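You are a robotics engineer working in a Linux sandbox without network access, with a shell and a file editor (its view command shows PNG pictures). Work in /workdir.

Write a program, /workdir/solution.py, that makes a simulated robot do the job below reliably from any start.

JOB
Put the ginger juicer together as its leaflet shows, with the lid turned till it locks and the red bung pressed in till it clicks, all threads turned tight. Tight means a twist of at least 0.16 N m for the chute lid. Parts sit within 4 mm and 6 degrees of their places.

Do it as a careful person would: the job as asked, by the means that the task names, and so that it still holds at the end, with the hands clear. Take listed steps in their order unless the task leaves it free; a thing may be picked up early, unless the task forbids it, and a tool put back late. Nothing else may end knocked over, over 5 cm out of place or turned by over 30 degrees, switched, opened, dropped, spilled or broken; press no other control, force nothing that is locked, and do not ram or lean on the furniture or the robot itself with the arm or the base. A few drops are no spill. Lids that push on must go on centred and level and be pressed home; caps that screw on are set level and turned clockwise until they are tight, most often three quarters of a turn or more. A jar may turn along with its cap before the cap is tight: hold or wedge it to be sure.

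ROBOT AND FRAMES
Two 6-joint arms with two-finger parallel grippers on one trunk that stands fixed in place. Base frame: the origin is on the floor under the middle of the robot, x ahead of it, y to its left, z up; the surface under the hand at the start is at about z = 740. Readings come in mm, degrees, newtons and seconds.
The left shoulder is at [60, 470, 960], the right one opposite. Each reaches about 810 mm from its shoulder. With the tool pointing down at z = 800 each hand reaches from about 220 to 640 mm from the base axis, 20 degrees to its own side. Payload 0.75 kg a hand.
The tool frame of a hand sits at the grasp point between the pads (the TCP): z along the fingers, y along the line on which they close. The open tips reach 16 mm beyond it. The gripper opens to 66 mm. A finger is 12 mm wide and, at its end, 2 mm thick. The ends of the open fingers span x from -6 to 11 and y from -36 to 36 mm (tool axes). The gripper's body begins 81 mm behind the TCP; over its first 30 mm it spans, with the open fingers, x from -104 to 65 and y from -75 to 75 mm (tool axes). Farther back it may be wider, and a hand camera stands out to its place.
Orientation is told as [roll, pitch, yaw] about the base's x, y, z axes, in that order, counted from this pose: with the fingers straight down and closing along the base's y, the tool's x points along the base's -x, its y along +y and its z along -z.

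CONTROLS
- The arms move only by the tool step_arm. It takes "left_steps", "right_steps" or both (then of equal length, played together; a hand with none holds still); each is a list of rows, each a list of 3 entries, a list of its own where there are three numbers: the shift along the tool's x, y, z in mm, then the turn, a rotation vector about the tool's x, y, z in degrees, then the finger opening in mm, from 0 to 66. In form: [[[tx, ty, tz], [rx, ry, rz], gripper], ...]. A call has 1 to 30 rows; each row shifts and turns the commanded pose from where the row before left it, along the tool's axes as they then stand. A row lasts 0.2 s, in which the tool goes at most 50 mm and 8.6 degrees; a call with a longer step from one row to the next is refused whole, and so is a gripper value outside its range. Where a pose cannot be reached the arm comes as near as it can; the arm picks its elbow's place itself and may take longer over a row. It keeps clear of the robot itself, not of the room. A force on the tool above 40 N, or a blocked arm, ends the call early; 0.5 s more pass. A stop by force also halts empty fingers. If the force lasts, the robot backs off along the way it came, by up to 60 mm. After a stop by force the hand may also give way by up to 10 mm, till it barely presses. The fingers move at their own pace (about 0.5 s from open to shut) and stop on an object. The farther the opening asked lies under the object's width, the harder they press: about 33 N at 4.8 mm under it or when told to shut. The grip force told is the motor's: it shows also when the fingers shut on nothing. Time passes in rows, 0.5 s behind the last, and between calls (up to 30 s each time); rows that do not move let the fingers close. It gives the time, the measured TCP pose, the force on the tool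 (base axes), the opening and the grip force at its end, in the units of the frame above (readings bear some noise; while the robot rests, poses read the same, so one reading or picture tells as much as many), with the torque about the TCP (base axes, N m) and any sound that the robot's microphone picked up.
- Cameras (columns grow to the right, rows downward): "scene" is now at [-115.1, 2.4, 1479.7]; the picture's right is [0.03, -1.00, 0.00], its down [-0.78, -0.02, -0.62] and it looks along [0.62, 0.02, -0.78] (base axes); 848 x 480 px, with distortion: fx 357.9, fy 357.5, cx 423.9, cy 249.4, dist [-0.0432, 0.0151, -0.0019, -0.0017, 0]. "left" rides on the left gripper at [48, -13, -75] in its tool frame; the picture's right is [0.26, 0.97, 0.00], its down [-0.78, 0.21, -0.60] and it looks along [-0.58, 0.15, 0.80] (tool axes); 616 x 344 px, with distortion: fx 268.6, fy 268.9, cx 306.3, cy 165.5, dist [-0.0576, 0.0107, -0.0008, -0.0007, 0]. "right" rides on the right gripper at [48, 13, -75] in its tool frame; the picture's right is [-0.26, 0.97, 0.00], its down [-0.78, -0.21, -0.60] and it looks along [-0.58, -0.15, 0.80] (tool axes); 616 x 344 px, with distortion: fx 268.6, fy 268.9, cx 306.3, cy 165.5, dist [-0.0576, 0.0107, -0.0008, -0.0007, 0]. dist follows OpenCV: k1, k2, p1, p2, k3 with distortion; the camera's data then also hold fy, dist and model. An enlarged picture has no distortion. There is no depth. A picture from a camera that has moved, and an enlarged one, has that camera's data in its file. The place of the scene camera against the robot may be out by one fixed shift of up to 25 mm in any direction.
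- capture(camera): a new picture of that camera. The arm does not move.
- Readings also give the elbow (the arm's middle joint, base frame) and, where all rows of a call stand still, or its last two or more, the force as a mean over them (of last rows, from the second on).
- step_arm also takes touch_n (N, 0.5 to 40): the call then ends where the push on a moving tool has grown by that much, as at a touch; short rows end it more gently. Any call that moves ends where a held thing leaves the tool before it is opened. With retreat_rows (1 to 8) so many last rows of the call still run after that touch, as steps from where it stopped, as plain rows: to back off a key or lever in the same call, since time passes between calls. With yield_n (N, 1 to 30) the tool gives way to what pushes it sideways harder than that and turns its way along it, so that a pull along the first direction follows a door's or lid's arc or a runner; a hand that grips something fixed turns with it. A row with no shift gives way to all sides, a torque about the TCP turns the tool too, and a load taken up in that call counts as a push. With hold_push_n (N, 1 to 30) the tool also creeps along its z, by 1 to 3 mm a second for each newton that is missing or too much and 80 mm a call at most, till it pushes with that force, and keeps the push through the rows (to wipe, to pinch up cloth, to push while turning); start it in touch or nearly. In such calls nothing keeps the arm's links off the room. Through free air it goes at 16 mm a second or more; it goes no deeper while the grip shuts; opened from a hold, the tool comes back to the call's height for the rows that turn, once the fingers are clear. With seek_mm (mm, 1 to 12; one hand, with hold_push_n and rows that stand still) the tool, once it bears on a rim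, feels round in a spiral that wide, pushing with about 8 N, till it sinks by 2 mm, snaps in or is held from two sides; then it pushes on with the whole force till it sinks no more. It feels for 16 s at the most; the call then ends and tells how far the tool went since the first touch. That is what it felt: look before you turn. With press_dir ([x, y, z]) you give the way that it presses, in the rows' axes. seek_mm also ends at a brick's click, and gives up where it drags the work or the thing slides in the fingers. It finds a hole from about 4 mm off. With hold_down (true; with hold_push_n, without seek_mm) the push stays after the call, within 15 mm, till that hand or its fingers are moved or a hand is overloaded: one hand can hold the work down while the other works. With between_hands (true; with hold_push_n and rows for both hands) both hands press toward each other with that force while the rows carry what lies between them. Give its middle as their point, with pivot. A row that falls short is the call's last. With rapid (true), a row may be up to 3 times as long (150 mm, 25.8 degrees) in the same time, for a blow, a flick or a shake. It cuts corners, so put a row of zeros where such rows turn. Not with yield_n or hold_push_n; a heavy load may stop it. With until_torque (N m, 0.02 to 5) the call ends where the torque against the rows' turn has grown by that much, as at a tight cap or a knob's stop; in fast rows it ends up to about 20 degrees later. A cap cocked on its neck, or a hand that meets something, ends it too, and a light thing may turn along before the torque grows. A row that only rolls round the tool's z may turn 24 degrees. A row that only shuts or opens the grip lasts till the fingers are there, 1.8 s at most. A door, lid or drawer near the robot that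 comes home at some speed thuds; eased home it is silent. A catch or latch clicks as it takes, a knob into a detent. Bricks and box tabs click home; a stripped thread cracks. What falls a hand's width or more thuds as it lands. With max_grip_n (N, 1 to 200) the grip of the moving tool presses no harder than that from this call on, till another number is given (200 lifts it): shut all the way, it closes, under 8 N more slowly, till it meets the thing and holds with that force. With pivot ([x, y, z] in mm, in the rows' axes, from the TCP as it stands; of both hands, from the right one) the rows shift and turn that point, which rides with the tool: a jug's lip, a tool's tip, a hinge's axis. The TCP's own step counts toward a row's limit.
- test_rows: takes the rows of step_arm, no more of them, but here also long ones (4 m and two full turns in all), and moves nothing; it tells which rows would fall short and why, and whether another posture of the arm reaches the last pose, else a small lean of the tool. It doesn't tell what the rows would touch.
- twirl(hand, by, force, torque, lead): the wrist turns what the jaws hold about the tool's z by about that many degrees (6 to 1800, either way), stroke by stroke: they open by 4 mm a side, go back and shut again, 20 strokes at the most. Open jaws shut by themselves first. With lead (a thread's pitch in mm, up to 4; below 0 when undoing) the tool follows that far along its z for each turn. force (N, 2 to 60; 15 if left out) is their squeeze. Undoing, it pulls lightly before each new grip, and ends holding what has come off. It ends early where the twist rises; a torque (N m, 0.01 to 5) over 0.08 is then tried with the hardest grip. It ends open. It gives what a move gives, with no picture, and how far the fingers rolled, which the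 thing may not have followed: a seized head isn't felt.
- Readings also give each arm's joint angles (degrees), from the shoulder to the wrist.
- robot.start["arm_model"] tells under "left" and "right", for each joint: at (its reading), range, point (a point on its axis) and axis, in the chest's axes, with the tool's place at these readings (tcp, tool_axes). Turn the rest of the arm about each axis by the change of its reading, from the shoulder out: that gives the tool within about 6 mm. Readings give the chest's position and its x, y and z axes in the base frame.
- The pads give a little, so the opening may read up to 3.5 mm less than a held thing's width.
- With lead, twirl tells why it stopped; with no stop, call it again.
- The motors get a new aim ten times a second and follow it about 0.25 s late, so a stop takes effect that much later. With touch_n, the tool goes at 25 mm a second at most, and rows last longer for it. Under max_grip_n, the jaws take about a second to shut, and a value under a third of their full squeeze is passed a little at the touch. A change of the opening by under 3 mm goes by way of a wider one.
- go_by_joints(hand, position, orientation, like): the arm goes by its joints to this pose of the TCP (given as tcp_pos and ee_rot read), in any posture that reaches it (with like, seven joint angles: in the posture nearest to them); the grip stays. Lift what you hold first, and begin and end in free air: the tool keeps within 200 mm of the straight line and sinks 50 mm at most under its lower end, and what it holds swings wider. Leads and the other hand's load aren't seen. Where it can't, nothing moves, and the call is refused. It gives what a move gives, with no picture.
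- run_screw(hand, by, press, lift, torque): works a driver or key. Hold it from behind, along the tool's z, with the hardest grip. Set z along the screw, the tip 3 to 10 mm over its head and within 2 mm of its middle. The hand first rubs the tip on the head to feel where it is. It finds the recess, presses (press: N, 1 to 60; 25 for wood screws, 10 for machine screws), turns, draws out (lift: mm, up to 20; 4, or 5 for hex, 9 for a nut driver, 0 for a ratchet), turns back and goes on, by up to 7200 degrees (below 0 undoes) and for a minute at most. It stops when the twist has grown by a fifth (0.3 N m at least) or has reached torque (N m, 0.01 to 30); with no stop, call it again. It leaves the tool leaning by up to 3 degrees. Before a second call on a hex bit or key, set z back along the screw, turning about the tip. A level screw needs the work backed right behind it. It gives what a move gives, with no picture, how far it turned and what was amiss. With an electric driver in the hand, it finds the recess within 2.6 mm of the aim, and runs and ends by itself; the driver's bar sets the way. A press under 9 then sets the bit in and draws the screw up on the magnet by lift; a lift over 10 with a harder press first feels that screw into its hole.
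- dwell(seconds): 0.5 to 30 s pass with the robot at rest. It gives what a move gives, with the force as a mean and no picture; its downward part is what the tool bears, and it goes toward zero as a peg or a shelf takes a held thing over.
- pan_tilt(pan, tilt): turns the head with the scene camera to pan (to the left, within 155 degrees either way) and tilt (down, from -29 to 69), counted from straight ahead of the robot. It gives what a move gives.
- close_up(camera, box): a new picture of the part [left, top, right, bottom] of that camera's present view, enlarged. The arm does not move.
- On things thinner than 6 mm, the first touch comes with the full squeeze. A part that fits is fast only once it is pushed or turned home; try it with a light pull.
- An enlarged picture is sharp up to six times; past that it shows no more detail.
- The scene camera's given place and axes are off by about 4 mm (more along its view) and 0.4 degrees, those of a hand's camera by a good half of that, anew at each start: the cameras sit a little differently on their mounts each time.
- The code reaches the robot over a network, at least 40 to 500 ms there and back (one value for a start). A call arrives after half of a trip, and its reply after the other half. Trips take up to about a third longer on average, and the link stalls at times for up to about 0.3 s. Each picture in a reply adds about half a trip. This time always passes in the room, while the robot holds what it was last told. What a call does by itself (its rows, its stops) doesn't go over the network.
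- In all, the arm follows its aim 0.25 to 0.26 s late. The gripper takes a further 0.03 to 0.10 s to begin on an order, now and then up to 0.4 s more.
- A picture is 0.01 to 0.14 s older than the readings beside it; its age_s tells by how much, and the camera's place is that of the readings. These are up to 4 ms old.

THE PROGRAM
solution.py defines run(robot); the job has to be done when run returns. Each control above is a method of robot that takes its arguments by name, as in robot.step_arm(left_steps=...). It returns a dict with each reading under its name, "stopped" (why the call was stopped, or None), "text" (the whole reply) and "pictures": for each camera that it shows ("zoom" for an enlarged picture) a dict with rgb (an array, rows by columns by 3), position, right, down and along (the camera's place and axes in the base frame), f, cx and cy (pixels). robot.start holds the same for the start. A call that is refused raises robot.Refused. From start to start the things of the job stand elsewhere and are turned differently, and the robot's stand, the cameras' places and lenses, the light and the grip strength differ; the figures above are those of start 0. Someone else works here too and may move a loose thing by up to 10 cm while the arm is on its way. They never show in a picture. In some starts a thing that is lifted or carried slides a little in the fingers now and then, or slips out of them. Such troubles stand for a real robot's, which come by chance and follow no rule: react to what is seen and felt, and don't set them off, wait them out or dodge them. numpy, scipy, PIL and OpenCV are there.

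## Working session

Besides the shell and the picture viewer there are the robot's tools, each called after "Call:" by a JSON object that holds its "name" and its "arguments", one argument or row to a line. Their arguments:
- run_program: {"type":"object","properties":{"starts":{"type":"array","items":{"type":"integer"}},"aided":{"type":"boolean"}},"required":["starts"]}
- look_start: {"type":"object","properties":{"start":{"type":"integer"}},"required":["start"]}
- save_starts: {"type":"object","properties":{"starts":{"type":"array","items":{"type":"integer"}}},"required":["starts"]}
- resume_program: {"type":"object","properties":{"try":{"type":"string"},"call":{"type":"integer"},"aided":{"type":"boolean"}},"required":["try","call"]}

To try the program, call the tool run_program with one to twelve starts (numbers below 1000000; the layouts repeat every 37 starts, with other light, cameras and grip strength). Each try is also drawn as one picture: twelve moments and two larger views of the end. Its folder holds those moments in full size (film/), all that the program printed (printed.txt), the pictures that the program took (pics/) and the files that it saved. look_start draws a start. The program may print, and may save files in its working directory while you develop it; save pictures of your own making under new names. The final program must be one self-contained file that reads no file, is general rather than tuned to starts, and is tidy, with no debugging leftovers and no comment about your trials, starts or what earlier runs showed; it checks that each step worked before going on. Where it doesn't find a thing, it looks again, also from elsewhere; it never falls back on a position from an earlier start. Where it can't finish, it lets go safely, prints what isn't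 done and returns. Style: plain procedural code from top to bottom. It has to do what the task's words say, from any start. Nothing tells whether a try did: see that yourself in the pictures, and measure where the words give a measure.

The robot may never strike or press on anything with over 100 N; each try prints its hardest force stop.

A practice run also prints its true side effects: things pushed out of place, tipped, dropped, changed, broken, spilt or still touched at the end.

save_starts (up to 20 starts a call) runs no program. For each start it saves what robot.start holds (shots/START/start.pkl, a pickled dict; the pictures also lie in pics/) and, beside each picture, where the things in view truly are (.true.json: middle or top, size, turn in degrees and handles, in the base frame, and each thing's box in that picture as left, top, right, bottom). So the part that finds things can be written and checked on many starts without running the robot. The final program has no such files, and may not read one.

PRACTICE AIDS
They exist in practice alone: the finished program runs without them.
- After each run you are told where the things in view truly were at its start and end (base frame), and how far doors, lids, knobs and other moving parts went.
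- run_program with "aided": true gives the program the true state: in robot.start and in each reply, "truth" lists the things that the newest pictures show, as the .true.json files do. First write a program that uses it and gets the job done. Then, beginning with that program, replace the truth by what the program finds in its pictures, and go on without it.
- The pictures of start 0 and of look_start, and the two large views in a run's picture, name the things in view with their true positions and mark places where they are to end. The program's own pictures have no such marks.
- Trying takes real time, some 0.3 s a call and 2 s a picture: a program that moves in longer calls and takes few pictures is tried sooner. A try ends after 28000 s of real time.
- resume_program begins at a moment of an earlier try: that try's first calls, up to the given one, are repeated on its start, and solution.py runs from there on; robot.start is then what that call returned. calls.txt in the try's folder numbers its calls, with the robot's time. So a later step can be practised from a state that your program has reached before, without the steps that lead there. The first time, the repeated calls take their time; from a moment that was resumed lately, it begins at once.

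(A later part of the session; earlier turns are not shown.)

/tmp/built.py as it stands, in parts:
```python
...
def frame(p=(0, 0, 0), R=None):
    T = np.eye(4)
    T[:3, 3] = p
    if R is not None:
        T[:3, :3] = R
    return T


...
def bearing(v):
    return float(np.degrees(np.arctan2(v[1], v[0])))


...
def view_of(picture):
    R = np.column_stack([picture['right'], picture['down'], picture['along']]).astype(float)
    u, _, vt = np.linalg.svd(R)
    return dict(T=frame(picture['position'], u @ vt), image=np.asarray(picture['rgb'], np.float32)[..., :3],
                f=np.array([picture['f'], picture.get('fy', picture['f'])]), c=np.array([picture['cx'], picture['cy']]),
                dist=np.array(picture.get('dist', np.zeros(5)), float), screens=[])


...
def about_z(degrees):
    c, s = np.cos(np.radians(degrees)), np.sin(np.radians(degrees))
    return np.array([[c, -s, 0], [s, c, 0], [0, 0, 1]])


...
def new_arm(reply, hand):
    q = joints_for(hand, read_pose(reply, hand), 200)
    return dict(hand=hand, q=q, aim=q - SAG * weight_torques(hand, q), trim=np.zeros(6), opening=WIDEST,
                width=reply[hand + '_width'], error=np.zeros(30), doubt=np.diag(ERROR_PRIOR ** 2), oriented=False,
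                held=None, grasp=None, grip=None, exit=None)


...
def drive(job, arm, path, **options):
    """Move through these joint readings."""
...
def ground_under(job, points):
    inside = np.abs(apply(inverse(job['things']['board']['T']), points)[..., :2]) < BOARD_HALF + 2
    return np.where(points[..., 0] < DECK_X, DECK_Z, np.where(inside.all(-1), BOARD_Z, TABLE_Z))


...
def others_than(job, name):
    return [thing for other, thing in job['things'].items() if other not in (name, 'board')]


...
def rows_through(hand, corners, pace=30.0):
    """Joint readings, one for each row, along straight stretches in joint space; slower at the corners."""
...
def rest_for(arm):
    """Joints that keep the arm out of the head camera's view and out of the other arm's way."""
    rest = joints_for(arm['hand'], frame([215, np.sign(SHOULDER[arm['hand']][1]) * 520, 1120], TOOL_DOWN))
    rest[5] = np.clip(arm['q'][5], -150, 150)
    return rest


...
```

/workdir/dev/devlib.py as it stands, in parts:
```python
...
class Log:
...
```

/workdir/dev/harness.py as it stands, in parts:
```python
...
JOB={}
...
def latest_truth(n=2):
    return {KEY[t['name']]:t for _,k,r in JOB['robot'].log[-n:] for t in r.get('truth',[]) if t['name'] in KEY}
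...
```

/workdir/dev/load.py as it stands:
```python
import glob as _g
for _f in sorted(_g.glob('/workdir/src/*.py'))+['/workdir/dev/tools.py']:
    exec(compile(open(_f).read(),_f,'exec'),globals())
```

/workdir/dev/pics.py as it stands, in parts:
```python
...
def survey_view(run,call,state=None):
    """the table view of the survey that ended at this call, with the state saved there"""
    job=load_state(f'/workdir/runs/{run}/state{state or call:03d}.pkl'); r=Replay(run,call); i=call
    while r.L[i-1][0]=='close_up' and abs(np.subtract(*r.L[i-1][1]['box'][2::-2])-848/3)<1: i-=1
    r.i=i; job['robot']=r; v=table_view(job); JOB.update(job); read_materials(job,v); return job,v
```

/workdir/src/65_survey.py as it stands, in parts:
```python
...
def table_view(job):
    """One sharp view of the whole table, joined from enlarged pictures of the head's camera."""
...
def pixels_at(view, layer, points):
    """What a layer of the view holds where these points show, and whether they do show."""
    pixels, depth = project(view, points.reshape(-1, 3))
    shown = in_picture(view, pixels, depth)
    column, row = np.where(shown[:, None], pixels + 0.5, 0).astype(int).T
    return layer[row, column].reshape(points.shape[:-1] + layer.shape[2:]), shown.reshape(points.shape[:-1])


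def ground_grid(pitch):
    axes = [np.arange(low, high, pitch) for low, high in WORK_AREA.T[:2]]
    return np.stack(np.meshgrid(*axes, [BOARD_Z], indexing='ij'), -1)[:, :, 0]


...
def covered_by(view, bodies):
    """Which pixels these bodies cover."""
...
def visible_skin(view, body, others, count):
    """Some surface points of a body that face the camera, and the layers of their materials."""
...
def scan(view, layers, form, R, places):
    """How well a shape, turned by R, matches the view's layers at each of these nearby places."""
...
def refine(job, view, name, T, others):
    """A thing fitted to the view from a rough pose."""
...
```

```bash
cd /workdir; cat src/82_fetching.py src/85_fastening.py src/90_main.py; cat dev/harness.py dev/pics.py dev/build.sh dev/res.sh dev/pr.sh
```

```text
# ---------------------------------------------------------------- fetching parts from behind the base

SHAFT_GRIP = (0, 115, 10.8, 1)
SOFTNESS = np.array([0.35, 0.15, 0.15, 0.4, 0.4, 0.0])
HARD = 8.0


def cost_of_taking(job, name):
    tree, T = obstacles(job, name), job['things'][name]['T']
    return min((grasps_of(name)[2] + stances(job, arm, tree, name, T)[0]).min() for arm in job['arms'].values())


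def with_base_slid(job, by):
    """The job as it would stand with the base slid lengthwise by so many mm."""
    base = job['things']['base']
    return dict(job, things=dict(job['things'], base=dict(base, T=base['T'] @ frame([by, 0, 0]))))


def when_due(job, name):
    """The job as it will stand when a part's turn comes."""
    later = dict(job, things=dict(job['things']))
    for other in itertools.takewhile(lambda other: other != name, PARTS):
        later['things'][other] = dict(shape=SHAPES[other], T=later['things']['base']['T'] @ frame(PARTS[other]['seat']))
    return later


def plan_slide(job, by):
    """The arm and the grasp on the shaft with which the base is best slid lengthwise; at no finite cost if it has no room."""
    ends = [(end['things']['base']['T'], obstacles(end, None)) for end in (job, with_base_slid(job, by))]
    swept = np.vstack([apply(between(ends[0][0], ends[1][0], share), SHAPES['base']['skin'][::2, :3]) for share in (0.3, 0.65, 1)])
    if obstacles(job, 'base').query(swept)[0].min() < 10 or ground_under(job, apply(ends[1][0], [np.sign(by) * 140, 0, 0])) != BOARD_Z:
        return dict(cost=np.inf)
    moves = []
    for arm, azimuth, tilt in itertools.product(job['arms'].values(), AZIMUTHS, (-44, -30, 0, 15, 30, 44)):
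        grasp = grasp_on(SHAFT_GRIP, azimuth, tilt)
        (first, q0), (last, q1) = (stance(job, arm, tree, T @ grasp, opening_for(SHAFT_GRIP), 35 * UP) for T, tree in ends)
        moves.append(dict(cost=first + last + swing_cost(3 * (q1 - q0)) + (tilt / 60) ** 2, arm=arm, grip=SHAFT_GRIP, grasp=grasp))
    return min(moves, key=lambda move: move['cost'])


def drag(job, arm, goal):
    """Pull what the fingers grip to a point on the same level. The aim leads by as much as the pull bends the soft joints."""
    start, pull = true_pose(arm), 12.0
    for _ in range(22):
        here = np.r_[true_pose(arm)[:2, 3], goal[2]]
        ahead = goal - here
        q = joints_to(arm, frame(here + min(np.linalg.norm(ahead), 10) * unit(ahead), start[:3, :3]), 5)
        if np.linalg.norm(ahead) < 8 or q is None:
            break
        torques = np.degrees(jacobian(arm['hand'], q)[:3].T @ (pull * unit(ahead) + 8 * UP)) / 1000
        reply = send(job, arm, np.linspace(arm['aim'], aim_for(arm, q, 0) + SOFTNESS * torques, 5)[1:])
        went = (true_pose(arm)[:3, 3] - here) @ unit(ahead)
        pull = np.clip(pull + 0.6 * (9 - went), 0, 30)
        say('drag', true_pose(arm)[:3, 3], round(went), round(pull), last_force(arm['hand']), last_text())  # dev
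        if reply['stopped'] and is_empty(arm):
            break
    send(job, arm, np.linspace(arm['aim'], aim_for(arm, arm['q'], 0), 5)[1:])


def slide_base(job, by, move):
    """Draw the bare base lengthwise by its shaft. The board may creep along, so all is surveyed anew."""
    arm, base = move['arm'], job['things']['base']
    say('SLIDE', by, arm['hand'], move['cost'], tr_line('base', 'board'))  # dev
    approach(job, 'base', move)
    look(job, arm, base=1.5)
    seize(job, 'base', move)
    gripped = true_pose(arm)[:3, 3]
    drag(job, arm, gripped + by * base['T'][:3, 0])
    base['T'], arm['held'] = raised(base['T'], 1, (true_pose(arm)[:3, 3] - gripped) * [1, 1, 0]), 'base'
    let_go(job, arm, base['T'])
    park(job, arm)
    for name in loose_parts(job):
        forget(job, name)
    survey(job)
    say('slid', tr_line('base', 'board'))  # dev


def cost_of_fetching(job, name):
    with contextlib.suppress(Trouble):
        return max(cost_of_taking(job, name), plan_move(job, name, False)['cost'] - 3)
    return np.inf


def fetch(job, name):
    """One step towards having a part where it can be taken when its turn comes. Tells whether there is nothing left to gain."""
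    if name not in job['things'] or job['things'][name].pop('doubtful', False):
        hunt(job, name)
    if name not in loose_parts(job):
        return move_part(job, name, False)
    later = cost_of_taking(when_due(job, name), name)
    if later < HARD:
        return True
    now = cost_of_fetching(job, name)
    slides = [(by, plan_slide(job, by)) for by in (-140, -110, -80, -50, 50, 80, 110, 140) if now > HARD]
    slides = [(cost_of_fetching(with_base_slid(job, by), name) + abs(by) / 200, by, move) for by, move in slides if move['cost'] < np.inf]
    cost, by, move = min(slides, key=lambda slide: slide[0], default=(np.inf, 0, None))
    say('FETCH', name, now, later, [(round(c, 1), b) for c, b, _ in slides])  # dev
    if cost < now - 3:
        return slide_base(job, by, move)
    if now < later - 3:
        return move_part(job, name, False)
    return True


# ---------------------------------------------------------------- pressing the bung home

SPOUT_UNDERSIDE = 13.0
BUNG_HEIGHT = 22.2


def pinch_on(azimuth, pitch, side, height):
    """The tool's pose in the bowl's frame with one finger over the bung and one under the spout."""
    z = about_z(azimuth) @ about_y(pitch) @ [1.0, 0, 0]
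    y = about_z(azimuth) @ about_y(pitch) @ (side * UP)
    R = np.column_stack([np.cross(y, z), y, z])
    return frame([PARTS['bung']['seat'][0], 0, height] - R @ PAD, R)


def plan_pinch(job, height, opening):
    """The best arm and direction from which to squeeze the bung into the spout."""
    tree, bowl = obstacles(job, None), job['things']['bowl']['T']
    options = [(np.inf, None, None)]
    for arm, azimuth, pitch, side in itertools.product(job['arms'].values(), range(-120, 121, 10), (5, 9, 13), (-1, 1)):
        T = bowl @ pinch_on(azimuth, pitch, side, height)
        cost = stance(job, arm, tree, T, opening, -45 * T[:3, 2], 1.5)[0] + ((pitch - 5) / 6) ** 2
        options.append((cost, arm, (azimuth, pitch, side)))
    return min(options, key=lambda option: option[0])


def press_bung(job):
    """Squeeze bung and spout between the fingers, so that the bowl does not tip, till the bung clicks."""
    things = job['things']
    top = PARTS['bung']['seat'][2] - PARTS['bowl']['seat'][2] + BUNG_HEIGHT
    height, opening = (top + SPOUT_UNDERSIDE) / 2 + 0.5, top - SPOUT_UNDERSIDE + 10
    cost, arm, way = plan_pinch(job, height, opening)
    if arm is None:
        raise Trouble('no hand can reach under the spout')
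    say('PINCH', arm['hand'], way, cost)  # dev

    def hand_at(back):
        return things['bowl']['T'] @ pinch_on(*way, height) @ frame([0, 0, -back])

    park(job, other_arm(job, arm))
    take_bearings(job, arm)
    arm['opening'] = opening
    hover(job, arm, hand_at(0), -hand_at(0)[:3, 2], [48, 40])
    for back in (24, 20):
        if not well_seen(look(job, arm, bung=0.7, **under('bung')), 'bung', 0.45):
            lose(job, 'bung', 'is not in the spout')
        settle(job, arm, hand_at(back), within=1.2, weights=(0.7, 0.7, 1))
        say('miss', miss(arm, hand_at(back), PAD))  # dev
    arm['exit'] = hand_at(45)
    glide(job, arm, hand_at(0), 5)
    look(job, arm, bung=0.5)
    settle(job, arm, hand_at(0), within=1.6, weights=(1, 1, 0.7))
    say('miss', miss(arm, hand_at(0), PAD))  # dev
    heard = len(job['sounds'])
    job['pinches'] += 1
    set_fingers(job, arm, 0)
    if len(job['sounds']) == heard:
        set_fingers(job, arm, 0)
    clicked = any('snap' in sound or 'click' in sound for sound in job['sounds'][heard:])
    say('pinch', arm['width'], job['sounds'][heard:], tr_line('bowl', 'bung'))  # dev
    set_fingers(job, arm, opening - 3)
    arm['exit'] = raised(true_pose(arm), -45, true_pose(arm)[:3, 2])
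    withdraw(job, arm)
    things['bung']['T'] = raised(seat_of(job, 'bung'), -PARTS['bung']['sinks'] * clicked)
    seen = look(job, arm, middle_of(things['bung']), bung=0.5, **under('bung'))
    say(tr_line('bowl', 'bung'))  # dev
    if clicked and well_seen(seen, 'bung', 0.45):
        return job['fastened'].append('bung')
    resting = seat_of(job, 'bung')
    if refit(job, arm['views'], 'bung', [resting, raised(resting, -PARTS['bung']['sinks'])], 1.0, 1.5) < 0.45:
        lose(job, 'bung', 'is not in the spout')
    if not is_seated(job, 'bung'):
        job['mounted'].remove('bung')
    elif clicked or job['pinches'] > 2 and (resting - things['bung']['T'])[2, 3] > PARTS['bung']['sinks'] - 1.5:
        job['fastened'].append('bung')


# ---------------------------------------------------------------- turning the lid

TURNING_GRIP = 18.0
TIGHT = 0.24
LID_TRAVEL = 180.0
SHORT_STROKE = 34.0


def plan_strokes(job):
    """The arm, tilt and azimuths for the longest easy clockwise stroke around the lid's chute."""
    tree, centre = obstacles(job, 'lid'), job['things']['lid']['T'][:3, 3]
    best = (0.0, None)
    for arm, tilt in itertools.product(job['arms'].values(), (-60, -52, -44, -36, -28, 44, 57)):
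        outward = bearing(centre - SHOULDER[arm['hand']]) + (180 if tilt > 0 else 0)
        arc, worth, before = [], 0.0, None
        for azimuth in outward + np.arange(55, -56, -5):
            cost, q = stance(job, arm, tree, frame(centre) @ grasp_on(PARTS['lid']['grips'][0], azimuth, tilt), WIDEST, 25 * UP)
            if cost > 2.2 or (arc and np.abs(q - before).max() > 20):
                arc, worth = [], 0.0
            if cost <= 2.2:
                arc, worth, before = arc + [azimuth], worth + 1 / (1 + cost) / (1 + (tilt / 80) ** 2), q
                if worth > best[0]:
                    best = (worth, (arm, tilt, arc[0], arc[-1]))
    if best[1] is None or best[1][2] - best[1][3] < 15:
        raise Trouble('no hand can turn the lid')
    return best[1]


def circle(job, arm, pose_at, start, end, step, **options):
    """Move the fingers through the poses for the azimuths from start to end."""
    path = [joints_to(arm, pose_at(a), 5) for a in np.linspace(start, end, 2 + int(abs(end - start) / step))[1:]]
    if any(q is None for q in path):
        raise Trouble('a turn is out of reach')
    return drive(job, arm, path, **options)


def turn_lid(job):
    """Turn the lid clockwise by its chute, stroke by stroke, till the twist has stopped two strokes at the thread's end.

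    Near that end the strokes are short, because pads that slip on for long lever the bowl off the base.
    """
    lid, grip, sinks = job['things']['lid'], PARTS['lid']['grips'][0], PARTS['lid']['sinks']
    arm, tilt, start, end = plan_strokes(job)
    say('STROKES', arm['hand'], tilt, start - end)  # dev

    def hand_at(azimuth, height=-1.0):
        return frame(lid['T'][:3, 3] + height * UP - 2.5 * np.sign(tilt) * heading(azimuth)) @ grasp_on(grip, azimuth, tilt)

    park(job, other_arm(job, arm))
    take_bearings(job, arm)
    arm['opening'] = WIDEST
    azimuth, stops = (start + end) / 2, 0
    hover(job, arm, hand_at(azimuth), UP, [36, 26])
    look(job, arm, lid=0.7, **under('lid'))
    settle(job, arm, hand_at(azimuth, 22), within=2.0)
    glide(job, arm, hand_at(azimuth))
    for _ in range(5 + int(LID_TRAVEL / (start - end))):
        half = np.clip(LID_TRAVEL + 15 - job['lid_turn'], min(SHORT_STROKE, start - end), start - end) / 2
        first, last = (start + end) / 2 + half, (start + end) / 2 - half
        for goal in np.linspace(azimuth, first, 2 + int(abs(first - azimuth) / 60))[1:]:
            circle(job, arm, hand_at, azimuth, goal, 7.0)
            azimuth, arm['exit'] = goal, hand_at(goal, 25)
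            if not well_seen(look(job, arm, lid=0.7), 'lid'):
                raise Trouble('the lid is not to be seen')
        settle(job, arm, hand_at(first, 0), within=1.4)
        set_fingers(job, arm, 0, max_grip_n=TURNING_GRIP)
        before = true_pose(arm)
        reply = circle(job, arm, hand_at, first, last, 3.5, until_torque=TIGHT)
        stroke = -turn_of(true_pose(arm)[:3, :3] @ before[:3, :3].T)[2]
        gripped = abs(arm['width'] - grip[2]) < 5
        say('stroke', round(job['lid_turn']), round(stroke), arm['width'], last_force(arm['hand']), last_text(), tr_line('bowl', 'lid'))  # dev
        set_fingers(job, arm, WIDEST, max_grip_n=200)
        azimuth, arm['exit'] = first - stroke, raised(true_pose(arm), 26)
        job['lid_turn'] += stroke * gripped
        stops += gripped and 'torque' in str(reply['stopped']) and job['lid_turn'] > LID_TRAVEL - 5
        lid['T'][2, 3] = max(lid['T'][2, 3] - sinks * stroke / LID_TRAVEL, seat_of(job, 'lid')[2, 3] - sinks)
        if stops == 2:
            break
    withdraw(job, arm)
    look(job, arm, middle_of(lid), lid=1.0, **under('lid'))
    refit(job, arm['views'], 'lid', [lid['T']], 1.0, 1.5)
    say(tr_line('base', 'bowl', 'lid'))  # dev
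    if stops < 2 or not is_seated(job, 'lid'):
        raise Trouble('the lid does not get tight')
    job['fastened'].append('lid')


# ---------------------------------------------------------------- the job

FASTENING = {'bung': press_bung, 'lid': turn_lid}
MOST_TRIES = 9


def steps_left(job):
    """What is still to do, in the leaflet's order."""
    steps = [(verb, name) for name in PARTS for verb in ('mount', 'fasten') if verb == 'mount' or name in FASTENING]
    return [(verb, name) for verb, name in steps if name not in job['mounted' if verb == 'mount' else 'fastened']]


def begin(robot):
    """Calibrate the hands' cameras, swing the arms out of the head's view and point the head at the table."""
    job = dict(robot=robot, things={}, mounted=[], fastened=[], lifted=set(), pinches=0, lid_turn=0.0, sounds=[],
               arms={hand: new_arm(robot.start, hand) for hand in HANDS})
    JOB.update(job); job = JOB  # dev
    for arm in job['arms'].values():
        calibrate_camera(arm, robot.start)
        drive(job, arm, rows_through(arm['hand'], [arm['q'], rest_for(arm)]))
    for pan, tilt in ((0, 50), (-6, 46), (6, 54)):
        robot.pan_tilt(pan=pan, tilt=tilt)
        job['scene'], job['things'] = view_of(robot.capture(camera='scene')['pictures']['scene']), {}
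        try:
            survey(job)
            break
        except Trouble as trouble:
            print('Looking again:', trouble)
    return job


def clear_hands(job):
    """Draw both hands out of the work and to their rest. A hand keeps a part that it is seen to hold."""
    for arm in job['arms'].values():
        with contextlib.suppress(Trouble):
            if arm['held']:
                check_hold(job, arm)
        if not arm['held'] and arm['opening'] < arm['width'] + 4:
            set_fingers(job, arm, max(arm['width'] + 9, 20), max_grip_n=200)
        for retreat in (lambda: withdraw(job, arm), lambda: park(job, arm), lambda: glide(job, arm, raised(true_pose(arm), 40)),
                        lambda: park(job, arm)):
            with contextlib.suppress(Trouble):
                if np.abs(rest_for(arm) - arm['q']).max() > 4:
                    retreat()


def attempt(job, action, *arguments):
    """Do something. After any trouble, step back and survey the table anew."""
    checkpoint(job, action, arguments)  # dev
    try:
        return action(job, *arguments)
    except (Trouble, job['robot'].Refused) as trouble:
        say('TROUBLE', trouble, last_text())  # dev
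        print('Stepping back:', trouble)
        clear_hands(job)
        with contextlib.suppress(Trouble):
            survey(job)


def prepare(job):
    """Find every part and bring forward those that the base or the growing juicer would hide from the hands."""
    for name in PARTS:
        for _ in range(6):
            if attempt(job, fetch, name):
                break


def assemble(job):
    """Do the steps in their order, each till it has worked, and look the juicer over at the end."""
    tries = collections.Counter()
    while steps_left(job):
        step = verb, name = steps_left(job)[0]
        tries[step] += 1
        if tries[step] > MOST_TRIES:
            return
        if verb == 'mount':
            attempt(job, move_part, name)
        else:
            attempt(job, FASTENING[name])
        if not steps_left(job):
            clear_hands(job)
            attempt(job, survey)


def run(robot):
    job = begin(robot)
    if 'base' in job['things']:
        prepare(job)
        assemble(job)
        for arm in job['arms'].values():
            if arm['held']:
                attempt(job, put, arm, False)
        clear_hands(job)
    left = ['%s the %s' % step for step in steps_left(job)]
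    print('Not done: ' + ', '.join(left) if left else 'The juicer is put together.')
import sys, re, traceback, shutil; sys.path.insert(0,'/workdir/dev')
exec(open(globals().get('LOAD','/workdir/dev/load.py')).read()); exec(open('/workdir/dev/truthjob.py').read())
from devlib import Log
JOB={}
def call_no(): return len(JOB['robot'].log)-1+JOB.get('call0',0)
def say(*a):
    with open('said.txt','a') as f: print(f"[{call_no()}]",*a,file=f)
def latest_truth(n=2):
    return {KEY[t['name']]:t for _,k,r in JOB['robot'].log[-n:] for t in r.get('truth',[]) if t['name'] in KEY}
def centre_of(n,T): return apply(JOB.get('fix',np.eye(4))@T,np.array([0,0,SHAPES[n]['skin'][:,2].max()/2])-np.array(OFFS.get(n,[0,0,0.])))
def report_look(job,arm,views,seen,rig):
    k=call_no(); th=job['things']
    names=[n for n in seen if n!='all']
    for i,view in enumerate(views):
        img=overlay(view,[th[n] for n in names],scale=924/view['image'].shape[1])
        Image.fromarray(img[:516]).save(f'look{k-len(views)+1+i:03d}.jpg',quality=85)
    tr=latest_truth(); msg=''
    for n in names:
        if n in tr and (n==arm['held'] or n==job.get('focus')):
            msg+=f" {n}: e {(centre_of(n,th[n]['T'])-tr[n]['centre']).round(1)} tilt {angle_between(th[n]['T'][:3,2],UP):.1f}/{tr[n]['tilt']} foot {tr[n]['foot_top_z'][0]}"
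    say('look',arm['hand'][0],' '.join(f"{n[:5]}={a:.2f}/{b}" for n,(a,b) in seen.items() if b>15),'shift',rig['shift'].round(1),msg)
def report_survey(job,view):
    tr=latest_truth(14); th=job['things']
    if 'fix' not in job and 'base' in tr and 'base' in th:
        E=np.array([np.array(tr[n]['centre'])-centre_of(n,th[n]['T']) for n in th if n in tr and n not in('board',)])
        job['fix']=frame(np.median(E,axis=0)*[1,1,0])
    Image.fromarray(overlay(view,list(th.values()))).save(f'survey{call_no():03d}.jpg',quality=85)
    say('SURVEY missing',[n for n in SEARCH_ORDER if n not in th],'fix',job.get('fix',np.eye(4))[:2,3],
        ' '.join(f"{n}:e{np.linalg.norm(centre_of(n,t['T'])-tr[n]['centre']):.0f}" for n,t in th.items() if n in tr and n!='board' and np.linalg.norm(centre_of(n,t['T'])-tr[n]['centre'])>3))
def report_plan(job,name,m):
    job['focus']=name; g=m['grasp']
    say('PLAN',name,m['arm']['hand'],m['grip'],'tilt',round(np.degrees(np.arctan2(g[2,0],-g[2,2]))),'cost',round(m['cost'],1),'' if m['spot'] is None else f"relay {m['spot'][:3,3].round()} {m['spot'][2,2]:.1f}")
def checkpoint(job,action,arguments):
    if os.path.exists(f'state{call_no():03d}.pkl') and action is fetch: return
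    d={a:b for a,b in job.items() if a not in('robot','things','cands')}; d['things']={n:{a:b for a,b in t.items() if a!='shape'} for n,t in job['things'].items()}
    slim=lambda v:{**{a:b for a,b in v.items() if a!='layers'},'image':np.zeros(v['image'].shape[:2]+(0,)),'screens':[]}
    d['scene']=slim(d['scene']); d['arms']={h:dict(a,views=[slim(a['views'][0])]) for h,a in d['arms'].items()}
    pickle.dump(d,open(f'state{call_no():03d}.pkl','wb')); say('STEP',action.__name__,[a for a in arguments if not isinstance(a,dict)],round(time.process_time()))
def load_state(path):
    d=pickle.load(open(path,'rb'))
    for n,t in d['things'].items(): t['shape']=SHAPES[n]
    return d
def restore(robot,path):
    JOB.update(load_state(path)); JOB['robot']=Log(robot); JOB['call0']=int(re.search(r'state(\d+)',path)[1])
    for h,a in JOB['arms'].items(): a['joints']=a.get('joints',robot.start.get(h+'_joint angles'))
    return JOB
def start_no(): return int(os.getcwd().split('start')[-1].split('_')[0])
def tr_line(*names):
    t=latest_truth(); return ' '.join(f"{n}:{t[n]['centre']} y{t[n]['yaw']:.0f} t{t[n]['tilt']} {t[n]['foot_top_z']}" for n in names if n in t)
def last_text(n=1):
    return [l for l in JOB['robot'].log[-n][2]['text'].splitlines() if not re.match(r'(time|left_|right_|chest|head|.* joints allow)',l)][:3]
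def last_force(h):
    r=[r for n,k,r in JOB['robot'].log if h+'_ft_force' in r][-1]; return r[h+'_ft_force'],r[h+'_ft_torque']
real_run=run
def run(robot):
    try:
        if globals().get('STATE'):
            job=restore(robot,STATE); job['lifted'] or prepare(job); assemble(job); clear_hands(job); print('left',steps_left(job))
        else: real_run(Log(robot))
    except Exception: traceback.print_exc(file=sys.stdout)
    finally:
        if 'robot' in JOB: JOB['robot'].save(); print(JOB['sounds'])
_ls=load_state
def load_state(path):
    d=_ls(path); d.setdefault('lifted',{k[1] for k in d.get('tries',[]) if len(k)==3}); d.setdefault('lid_turn',0.0); d.setdefault('slid',0.0); d.setdefault('pinches',0); return d
def pic_files(run):
    """call number -> picture file"""
    L=pickle.load(open(f'/workdir/runs/{run}/log.pkl','rb'))
    files=sorted(f for f in glob.glob(f'/workdir/runs/{run}/pics/*.png') if not os.path.basename(f).startswith('000_'))
    calls=[(i,c) for i,(n,k,r) in enumerate(L) if i for c in r.get('pictures',{})]
    assert len(files)==len(calls),(len(files),len(calls))
    return L,{i:f for (i,c),f in zip(calls,files)}
def view_at(L,files,i):
    p=dict(next(iter(L[i][2]['pictures'].values()))); p['rgb']=np.asarray(Image.open(files[i]).convert('RGB')); return view_of(p)
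def calls_between(run,a,b,what='look'):
    f=f'/workdir/runs/{run}/said.txt'; f=f if os.path.exists(f) else f'/workdir/runs/{run}/printed.txt'
    out=[];on=False
    for l in open(f):
        if a in l: on=True; out.append([])
        elif on and b in l: on=False
        elif on and what in l: out[-1].append(int(l[1:l.index(']')]))
    return out
class Replay:
    """serves the logged pictures from a call on"""
    def __init__(s,run,first): s.L,s.F=pic_files(run); s.i=first; s.log=s.L[:first]
    def _next(s,**k):
        while s.i not in s.F: s.i+=1
        c,p=next(iter(s.L[s.i][2]['pictures'].items())); p=dict(p,rgb=np.asarray(Image.open(s.F[s.i]).convert('RGB'))); s.i+=1; s.log=s.L[:s.i]
        return dict(pictures={c:p})
    capture=close_up=_next
def survey_view(run,call,state=None):
    """the table view of the survey that ended at this call, with the state saved there"""
    job=load_state(f'/workdir/runs/{run}/state{state or call:03d}.pkl'); r=Replay(run,call); i=call
    while r.L[i-1][0]=='close_up' and abs(np.subtract(*r.L[i-1][1]['box'][2::-2])-848/3)<1: i-=1
    r.i=i; job['robot']=r; v=table_view(job); JOB.update(job); read_materials(job,v); return job,v
#!/bin/bash
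# build.sh [out] : join src/*.py into one file without the development lines
cd /workdir; cat src/*.py | grep -v '# dev$' | python -c "
import sys,re
s=sys.stdin.read()
s=re.sub(r'\n+(# -{20,}.*)\n+(?=def |class |@)',r'\n\n\n\1\n\n',s)
s=re.sub(r'\n+(# -{20,})',r'\n\n\n\1',s)
sys.stdout.write(s.rstrip()+'\n')" > ${1:-solution.py}
python -m pyflakes ${1:-solution.py} 2>/dev/null; python -c "import ast;ast.parse(open('${1:-solution.py}').read())"; wc -l ${1:-solution.py}
#!/bin/bash
# res.sh RUN START CALL : driver that resumes from a saved state
printf "STATE='/workdir/runs/%s_start%s/state%03d.pkl'\n" $1 $2 $3 > /workdir/solution.py; cat /workdir/dev/driver.py >> /workdir/solution.py
#!/bin/bash
# pr.sh RUN START [from-call] [to-call] : short view of a run's print-out
d=/workdir/runs/$1_start$2
awk -v f=${3:-0} -v t=${4:-99999} '{n=$1; gsub(/[][]/,"",n); if ($1 ~ /^\[[0-9]/) c=n+0; if (c>=f && c<=t) print}' $(ls $d/said.txt 2>/dev/null || echo $d/printed.txt) | grep -v '^\.\.\.\.\|^Stepping back' | sed -E 's/ (board|holde|base|juice|pulp |sieve|bowl|bung|cage|strai|auger|lid|hoppe|pushe)=0\.[7-9][0-9]\/[0-9]+//g; s/ [a-z ]{3,5}=1\.00\/[0-9]+//g; s/  +/ /g; s/\[ /[/g; s/ \]/]/g; s/np.float64//g; s/array//g; s/(nudge \[[^]]*\]).*/\1/' | cut -c1-220
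```

```bash
cd /workdir; cat /tmp/t.py; echo ------; cat /tmp/aug2.py; ls runs | tail -20
```

```text
exec(open('/workdir/dev/harness.py').read()); exec(open('/workdir/dev/pics.py').read())
job,v=survey_view('037_start14',107); name='bowl'
others=others_than(job,name)
for T in likely_poses(job,v,name,others,False):
    th=refine(job,v,name,T,others)
    print(T[:3,3].round(),round(bearing(T[:3,0])),th['T'][:3,3].round(),round(bearing(th['T'][:3,0])),np.round([merit_of(job,v,name,th),likeness(v,th,others)],2),support([v],[th],others))
print([t for t in job['robot'].L[107][2]['truth'] if 'bowl' in t['name']])
print(job['scores'])
for n in ('cage','strainer','leaflet'): print(n,job['things'][n]['T'][:3,3].round(),bearing(job['things'][n]['T'][:3,0]))
job['scores']=[]; C=likely_poses(job,v,name,others,False,40); print([(s,*T[:2,3].round().astype(int).tolist(),round(bearing(T[:3,0]))) for s,T in zip(job['scores'],C)])
th=refine(job,v,name,frame([481,246,752],about_z(-91)),others); print(th['T'][:3,3],likeness(v,th,others),support([v],[th],others))
------
exec(open('/workdir/dev/harness.py').read())
def thread_end(view, T):
    angles, radii = np.radians(np.arange(0, 360, 1.5)), np.arange(16.5, 21.6, 0.5)
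    ring = apply(T, np.stack(np.broadcast_arrays(radii[:, None] * np.cos(angles), radii[:, None] * np.sin(angles), 38.0), -1).reshape(-1, 3))
    pixels, depth = project(view, ring)
    free = (in_picture(view, pixels, depth) & unhidden(view, ring, view['screens']+[dict(shape=SHAPES['auger'],T=raised(T,-2.5,T[:3,2]))])).reshape(len(radii), -1)
    colour = np.log(cv2.remap(view['image'], pixels.reshape(len(radii), -1, 2).astype(np.float32), None, cv2.INTER_LINEAR) + 20)
    steps = np.linalg.norm(np.roll(colour, 1, 1) - np.roll(colour, -1, 1), axis=2)
    steps = np.sqrt(steps * (np.roll(free, 3, 1) & np.roll(free, -3, 1))).mean(0)**2
    k=steps.argmax(); far=np.abs(wrap(np.degrees(angles-angles[k])))>10
    return np.degrees(angles[k]), steps[k], steps[far].max(), free.mean()
rng=np.random.default_rng(0)
for run,i,v,T in pickle.load(open('/tmp/aug.pkl','rb')):
    res=[]
    for spin in (0,100,200):
        th=dict(shape=SHAPES['auger'],T=T@frame(R=about_z(spin)))
        if spin: fit([v],[th],[freedom([th],T[:3,3],[1.5,1.5,0.5],[1,1,0.01])],guesses=50)
        a,s,s2,f=thread_end(v,th['T']); res.append(f"{wrap(a+spin):5.0f} {s:.2f}/{s2:.2f}")
    print(run,i,' | '.join(res),round(f,2))
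032_start30
032_start7
033_start13
034_start13
034_start22
035_start22
036_start5
036_start8
037_start1
037_start11
037_start12
037_start14
037_start15
037_start27
037_start28
037_start30
037_start32
037_start4
037_start6
037_start9
```

View /workdir/runs/037_start14/survey107.jpg

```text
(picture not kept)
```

```bash
cd /tmp; export OMP_NUM_THREADS=1 OPENBLAS_NUM_THREADS=1; cat > /tmp/t2.py <<'E'
exec(open('/workdir/dev/harness.py').read()); exec(open('/workdir/dev/pics.py').read())
job,v=survey_view('037_start14',107); name='bowl'
others=others_than(job,name); form=SHAPES[name]; view=v
th=refine(job,v,name,frame([481,246,752],about_z(-91)),others); T=th['T']; print(T[:3,3],bearing(T[:3,0]))
covered = covered_by(view, [thing for thing in others if thing['shape'] is not SHAPES['leaflet']] + view['screens'])
layers = np.where(covered[..., None], np.uint8(20), view['layers'])
print(scan(v,layers,form,T[:3,:3],T[None,:3,3]))
for yaw in (264,276):
    P=ground_grid(7.0).reshape(-1,3); P=P[np.linalg.norm(P-T[:3,3],axis=1)<30]
    print(yaw,scan(v,layers,form,about_z(yaw),P).max())
mid=(T[:3,3]+form['middle'][2]*UP)[None]
colour = max(TONES, key=lambda colour: np.sum(form['colours'] == colour) * (0.01 if colour in ('white', 'mesh') else 1))
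size=2*form['reach']*1050/900
area = cv2.boxFilter(view['layers'][..., list(TONES).index(colour)] * ~covered, cv2.CV_32F, (int(size) + 1,) * 2)
print(colour,pixels_at(view, area, mid)[0],10*np.mean(form['colours']==colour))
pts,mat=visible_skin(v,th,others,500)
met=pixels_at(view, view['layers'], pts)[0][np.arange(len(pts)), mat]
for m in np.unique(mat): print(list(TONES)[m],met[mat==m].mean(),(mat==m).sum())
smooth = cv2.GaussianBlur(view['image'], (0, 0), 0.8) + 6
grid = ground_grid(12.0).reshape(-1, 3)
colour, shown = pixels_at(view, smooth, grid[ground_under(job, grid) == BOARD_Z]); colour=colour[shown]
warmth = np.log(colour[:, 0] / colour[:, 2])
wood = np.median(colour[colour[:, 1] * warmth.clip(0, 0.5) >= np.median(colour[:, 1] * warmth.clip(0, 0.5))], axis=0)
tone = np.log(smooth / wood) @ np.float32([[0, 1, 0], [1, -1, 1], [0, 0, -1]])
t=pixels_at(view,tone,pts)[0]
for m in np.unique(mat): print(list(TONES)[m],np.median(t[mat==m],0),t[mat==m].std(0))
E
python /tmp/t2.py; cat /workdir/dev/test_survey.py; cat /workdir/dev/colour_stats.py
```

```text
[483.32 246.61 752.  ] -91.61131634191662
[0.46]
264 0.3739744554077514
276 0.35532356496585665
clear [5.88] 7.3125679101774725
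clear 27.57622739018088 387
dark 66.57894736842105 57
green 58.0 50
clear [-0.33 -0.04 -0.18] [0.11 0.04 0.05]
dark [-0.91 -0.03 -0.25] [0.2  0.03 0.06]
green [-0.38 -0.51  0.41] [0.29 0.15 0.13]
exec(open('/workdir/dev/load.py').read()); exec(open('/workdir/dev/truthjob.py').read())
import sys
ORDER=['base','leaflet','bowl','lid','pulp cup','strainer','juice cup','pusher','cage','auger','bung','sieve','hopper']
for s in map(int,sys.argv[1:]):
    w,v=pickle.load(open(glob.glob(f'/workdir/runs/*_start{s}/survey.pkl')[0],'rb')); v['image']=v['image'].astype(np.float32)
    job=dict(scene=w,things={},mounted=[],lifted=set()); t0=time.time(); find_board(job,v); tr=truth_of(s)
    b=job['things']['board']['T']; tb=pose_from_truth('board',tr['board'],None); fix=tb@inverse(b)
    out=f"{s} cam {(job['scene shift']@v['T']-v['T'])[2,3]:.1f} board {(b[:2,3]-tb[:2,3]).round()} {time.time()-t0:.1f}s\n"
    t0=time.time(); read_materials(job,v); search(job,v,ORDER); out=out[:-1]+f' all {time.time()-t0:.0f}s\n'
    for n in ORDER:
        ok=n in job['things']; C=sorted([c for c in job['cands'] if c[0]==n],key=lambda c:-c[1])
        far=[c[1] for c in C if np.linalg.norm(apply(c[2],SHAPES[n]['middle'])-apply(C[0][2],SHAPES[n]['middle']))>25 or angle_between(c[2][:3,2],C[0][2][:3,2])>40 or (n in('base','bowl') and angle_between(c[2][:3,0],C[0][2][:3,0])>30)]
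        out+=f" {n[:4]} {C[0][1] if C else 0:.2f}/{far[0] if far else 0:.2f}"
        if not ok: out+=' MISSING'
        elif n in tr:
            T=fix@job['things'][n]['T']; c=apply(T,np.array([0,0,SHAPES[n]['skin'][:,2].max()/2+1])-np.array(OFFS.get(n,[0,0,0.])))
            e=np.linalg.norm(c-tr[n]['centre']); dt=angle_between(T[:3,2],UP)-tr[n]['tilt']; dy=wrap(bearing(T[:3,0])-tr[n]['yaw'])
            if e>2.5 or abs(dt)>3: out+=f" [e{e:.0f} t{dt:.0f}/{tr[n]['tilt']}]"
            if n=='auger' or n in('base','bowl') and abs(dy)>2: out+=f" [y{dy:.0f}]"
        if C and max(c[3] for c in C)>3: out+=f" {max(c[3] for c in C):.0f}s"
        out+=';'
    out+='\n   cup '+' '.join(f"{c[1]:.2f}@{c[2][:3,2].round(1)}" for c in sorted(job['cands'],key=lambda c:-c[1]) if c[0]=='juice cup' and c[1]>0.5)
    print(out,flush=True); pickle.dump({n:t['T'] for n,t in job['things'].items()},open(f'/tmp/things{s}.pkl','wb')); Image.fromarray(overlay(v,list(job['things'].values()))).save(f'/tmp/s{s}.png')
exec(open('/workdir/dev/load.py').read()); exec(open('/workdir/dev/truthjob.py').read())
S={}
for s in (3,4,6,10,27,22,19,30,32,35,1,13):
    w,v=pickle.load(open(f'runs/027_start{s}/survey.pkl','rb')); v['image']=v['image'].astype(np.float32)
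    tr=truth_of(s); th=things_from_truth(tr); th={n:t for n,t in th.items() if tr[n]['tilt']<5}; B=list(th.values()); T0=v['T'].copy()
    fit([v],B,[freedom([v],v['T'][:3,3],12,0.5)],guesses=200); fit([v],B,[freedom([v],th['board']['T'][:3,3],3,0.4)],guesses=30)
    img=cv2.GaussianBlur(v['image'],(0,0),1)
    def sample(P):
        px,d=project(v,P); ok=in_picture(v,px,d); px=px[ok].round().astype(int); return img[px[:,1],px[:,0]],ok
    g=np.stack(np.meshgrid(np.linspace(-350,350,40),np.linspace(-150,150,20),[12.]),-1).reshape(-1,3)
    ref=np.median(sample(apply(th['board']['T'],g))[0],0)
    g2=np.vstack([np.c_[np.full(20,sx*410),np.linspace(-140,140,20),np.zeros(20)] for sx in(-1,1)])
    tab=sample(apply(th['board']['T'],g2))[0]
    print(s,'shift',(v['T'][:3,3]-T0[:3,3]).round(1),'wood',ref,'table',np.median(tab,0))
    S.setdefault('table',[]).append(np.log((tab+6)/(ref+6)))
    for n,t in th.items():
        sk=t['shape']['skin']; P=apply(t['T'],sk[:,:3]+0.3*sk[:,3:]); N=sk[:,3:]@t['T'][:3,:3].T
        ok=(unit(v['T'][:3,3]-P)*N).sum(1)>0.3; ok[ok]=unhidden(v,P[ok],B)
        c,ins=sample(P[ok]); cl=t['shape']['colours'][ok][ins]
        for k in set(cl): S.setdefault((k,n),[]).append(np.log((c[cl==k]+6)/(ref+6)))
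for k,x in sorted(S.items(),key=lambda a:str(a[0])):
    x=np.vstack(x); f=np.c_[x[:,1],x[:,0]-x[:,1],x[:,1]-x[:,2]]
    q=np.percentile(f,[10,50,90],axis=0)
    print(f'{str(k):28}',len(x),'G',q[:,0],'R-G',q[:,1],'G-B',q[:,2])
```

```bash
cd /workdir; cat dev/truthjob.py dev/load.py; cat > solution.py <<'E'
exec(open('/workdir/dev/harness.py').read())
def run(robot):
    robot=Log(robot)
    job = dict(robot=robot, things={}, mounted=[], fastened=[], lifted=set(), pinches=0, lid_turn=0.0, sounds=[],
               arms={hand: new_arm(robot.start, hand) for hand in HANDS})
    JOB.update(job); job = JOB
    for arm in job['arms'].values():
        drive(job, arm, rows_through(arm['hand'], [arm['q'], rest_for(arm)]))
    robot.pan_tilt(pan=0, tilt=50)
    job['scene'] = view_of(robot.capture(camera='scene')['pictures']['scene'])
    v=table_view(job)
    slim=lambda v:dict(v,image=v['image'].round().astype(np.uint8),screens=[])
    pickle.dump((slim(job['scene']),slim(v),latest_truth(14)),open('survey.pkl','wb'))
E
```

```text
OFFS={'base':[0,-2.5,0],'bowl':[1,-9.5,0]}
def pose_from_truth(n,t,board):
    S=SHAPES[n]; R=about_z(t['yaw']); c=np.array(t['centre'],float); h=S['skin'][:,2].max()
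    if t['tilt']>45:
        R=about_z(t['yaw'])@about_y(90) if LIE==0 else about_z(t['yaw']+LIE)@about_y(t['tilt'])
    elif t['tilt']>0:
        l=apply(inverse(board),c)[:2]; k=np.argmax(np.abs(l)-BOARD_HALF); out=board[:3,k]*np.sign(l[k])
        R=turn(np.cross(UP,out)*t['tilt'])@R
    else: return frame(np.r_[c[:2],t['foot_top_z'][0]]+R@np.array(OFFS.get(n,[0,0,0.])),R)
    return frame(c+R@(np.array(OFFS.get(n,[0,0,0.]))-[0,0,h/2]),R)
LIE=0
def things_from_truth(tr):
    board=pose_from_truth('board',tr['board'],None)
    return {n:dict(shape=SHAPES[n],T=pose_from_truth(n,t,board)) for n,t in tr.items()}
def report_look(*a): pass
import glob as _g
for _f in sorted(_g.glob('/workdir/src/*.py'))+['/workdir/dev/tools.py']:
    exec(compile(open(_f).read(),_f,'exec'),globals())
```

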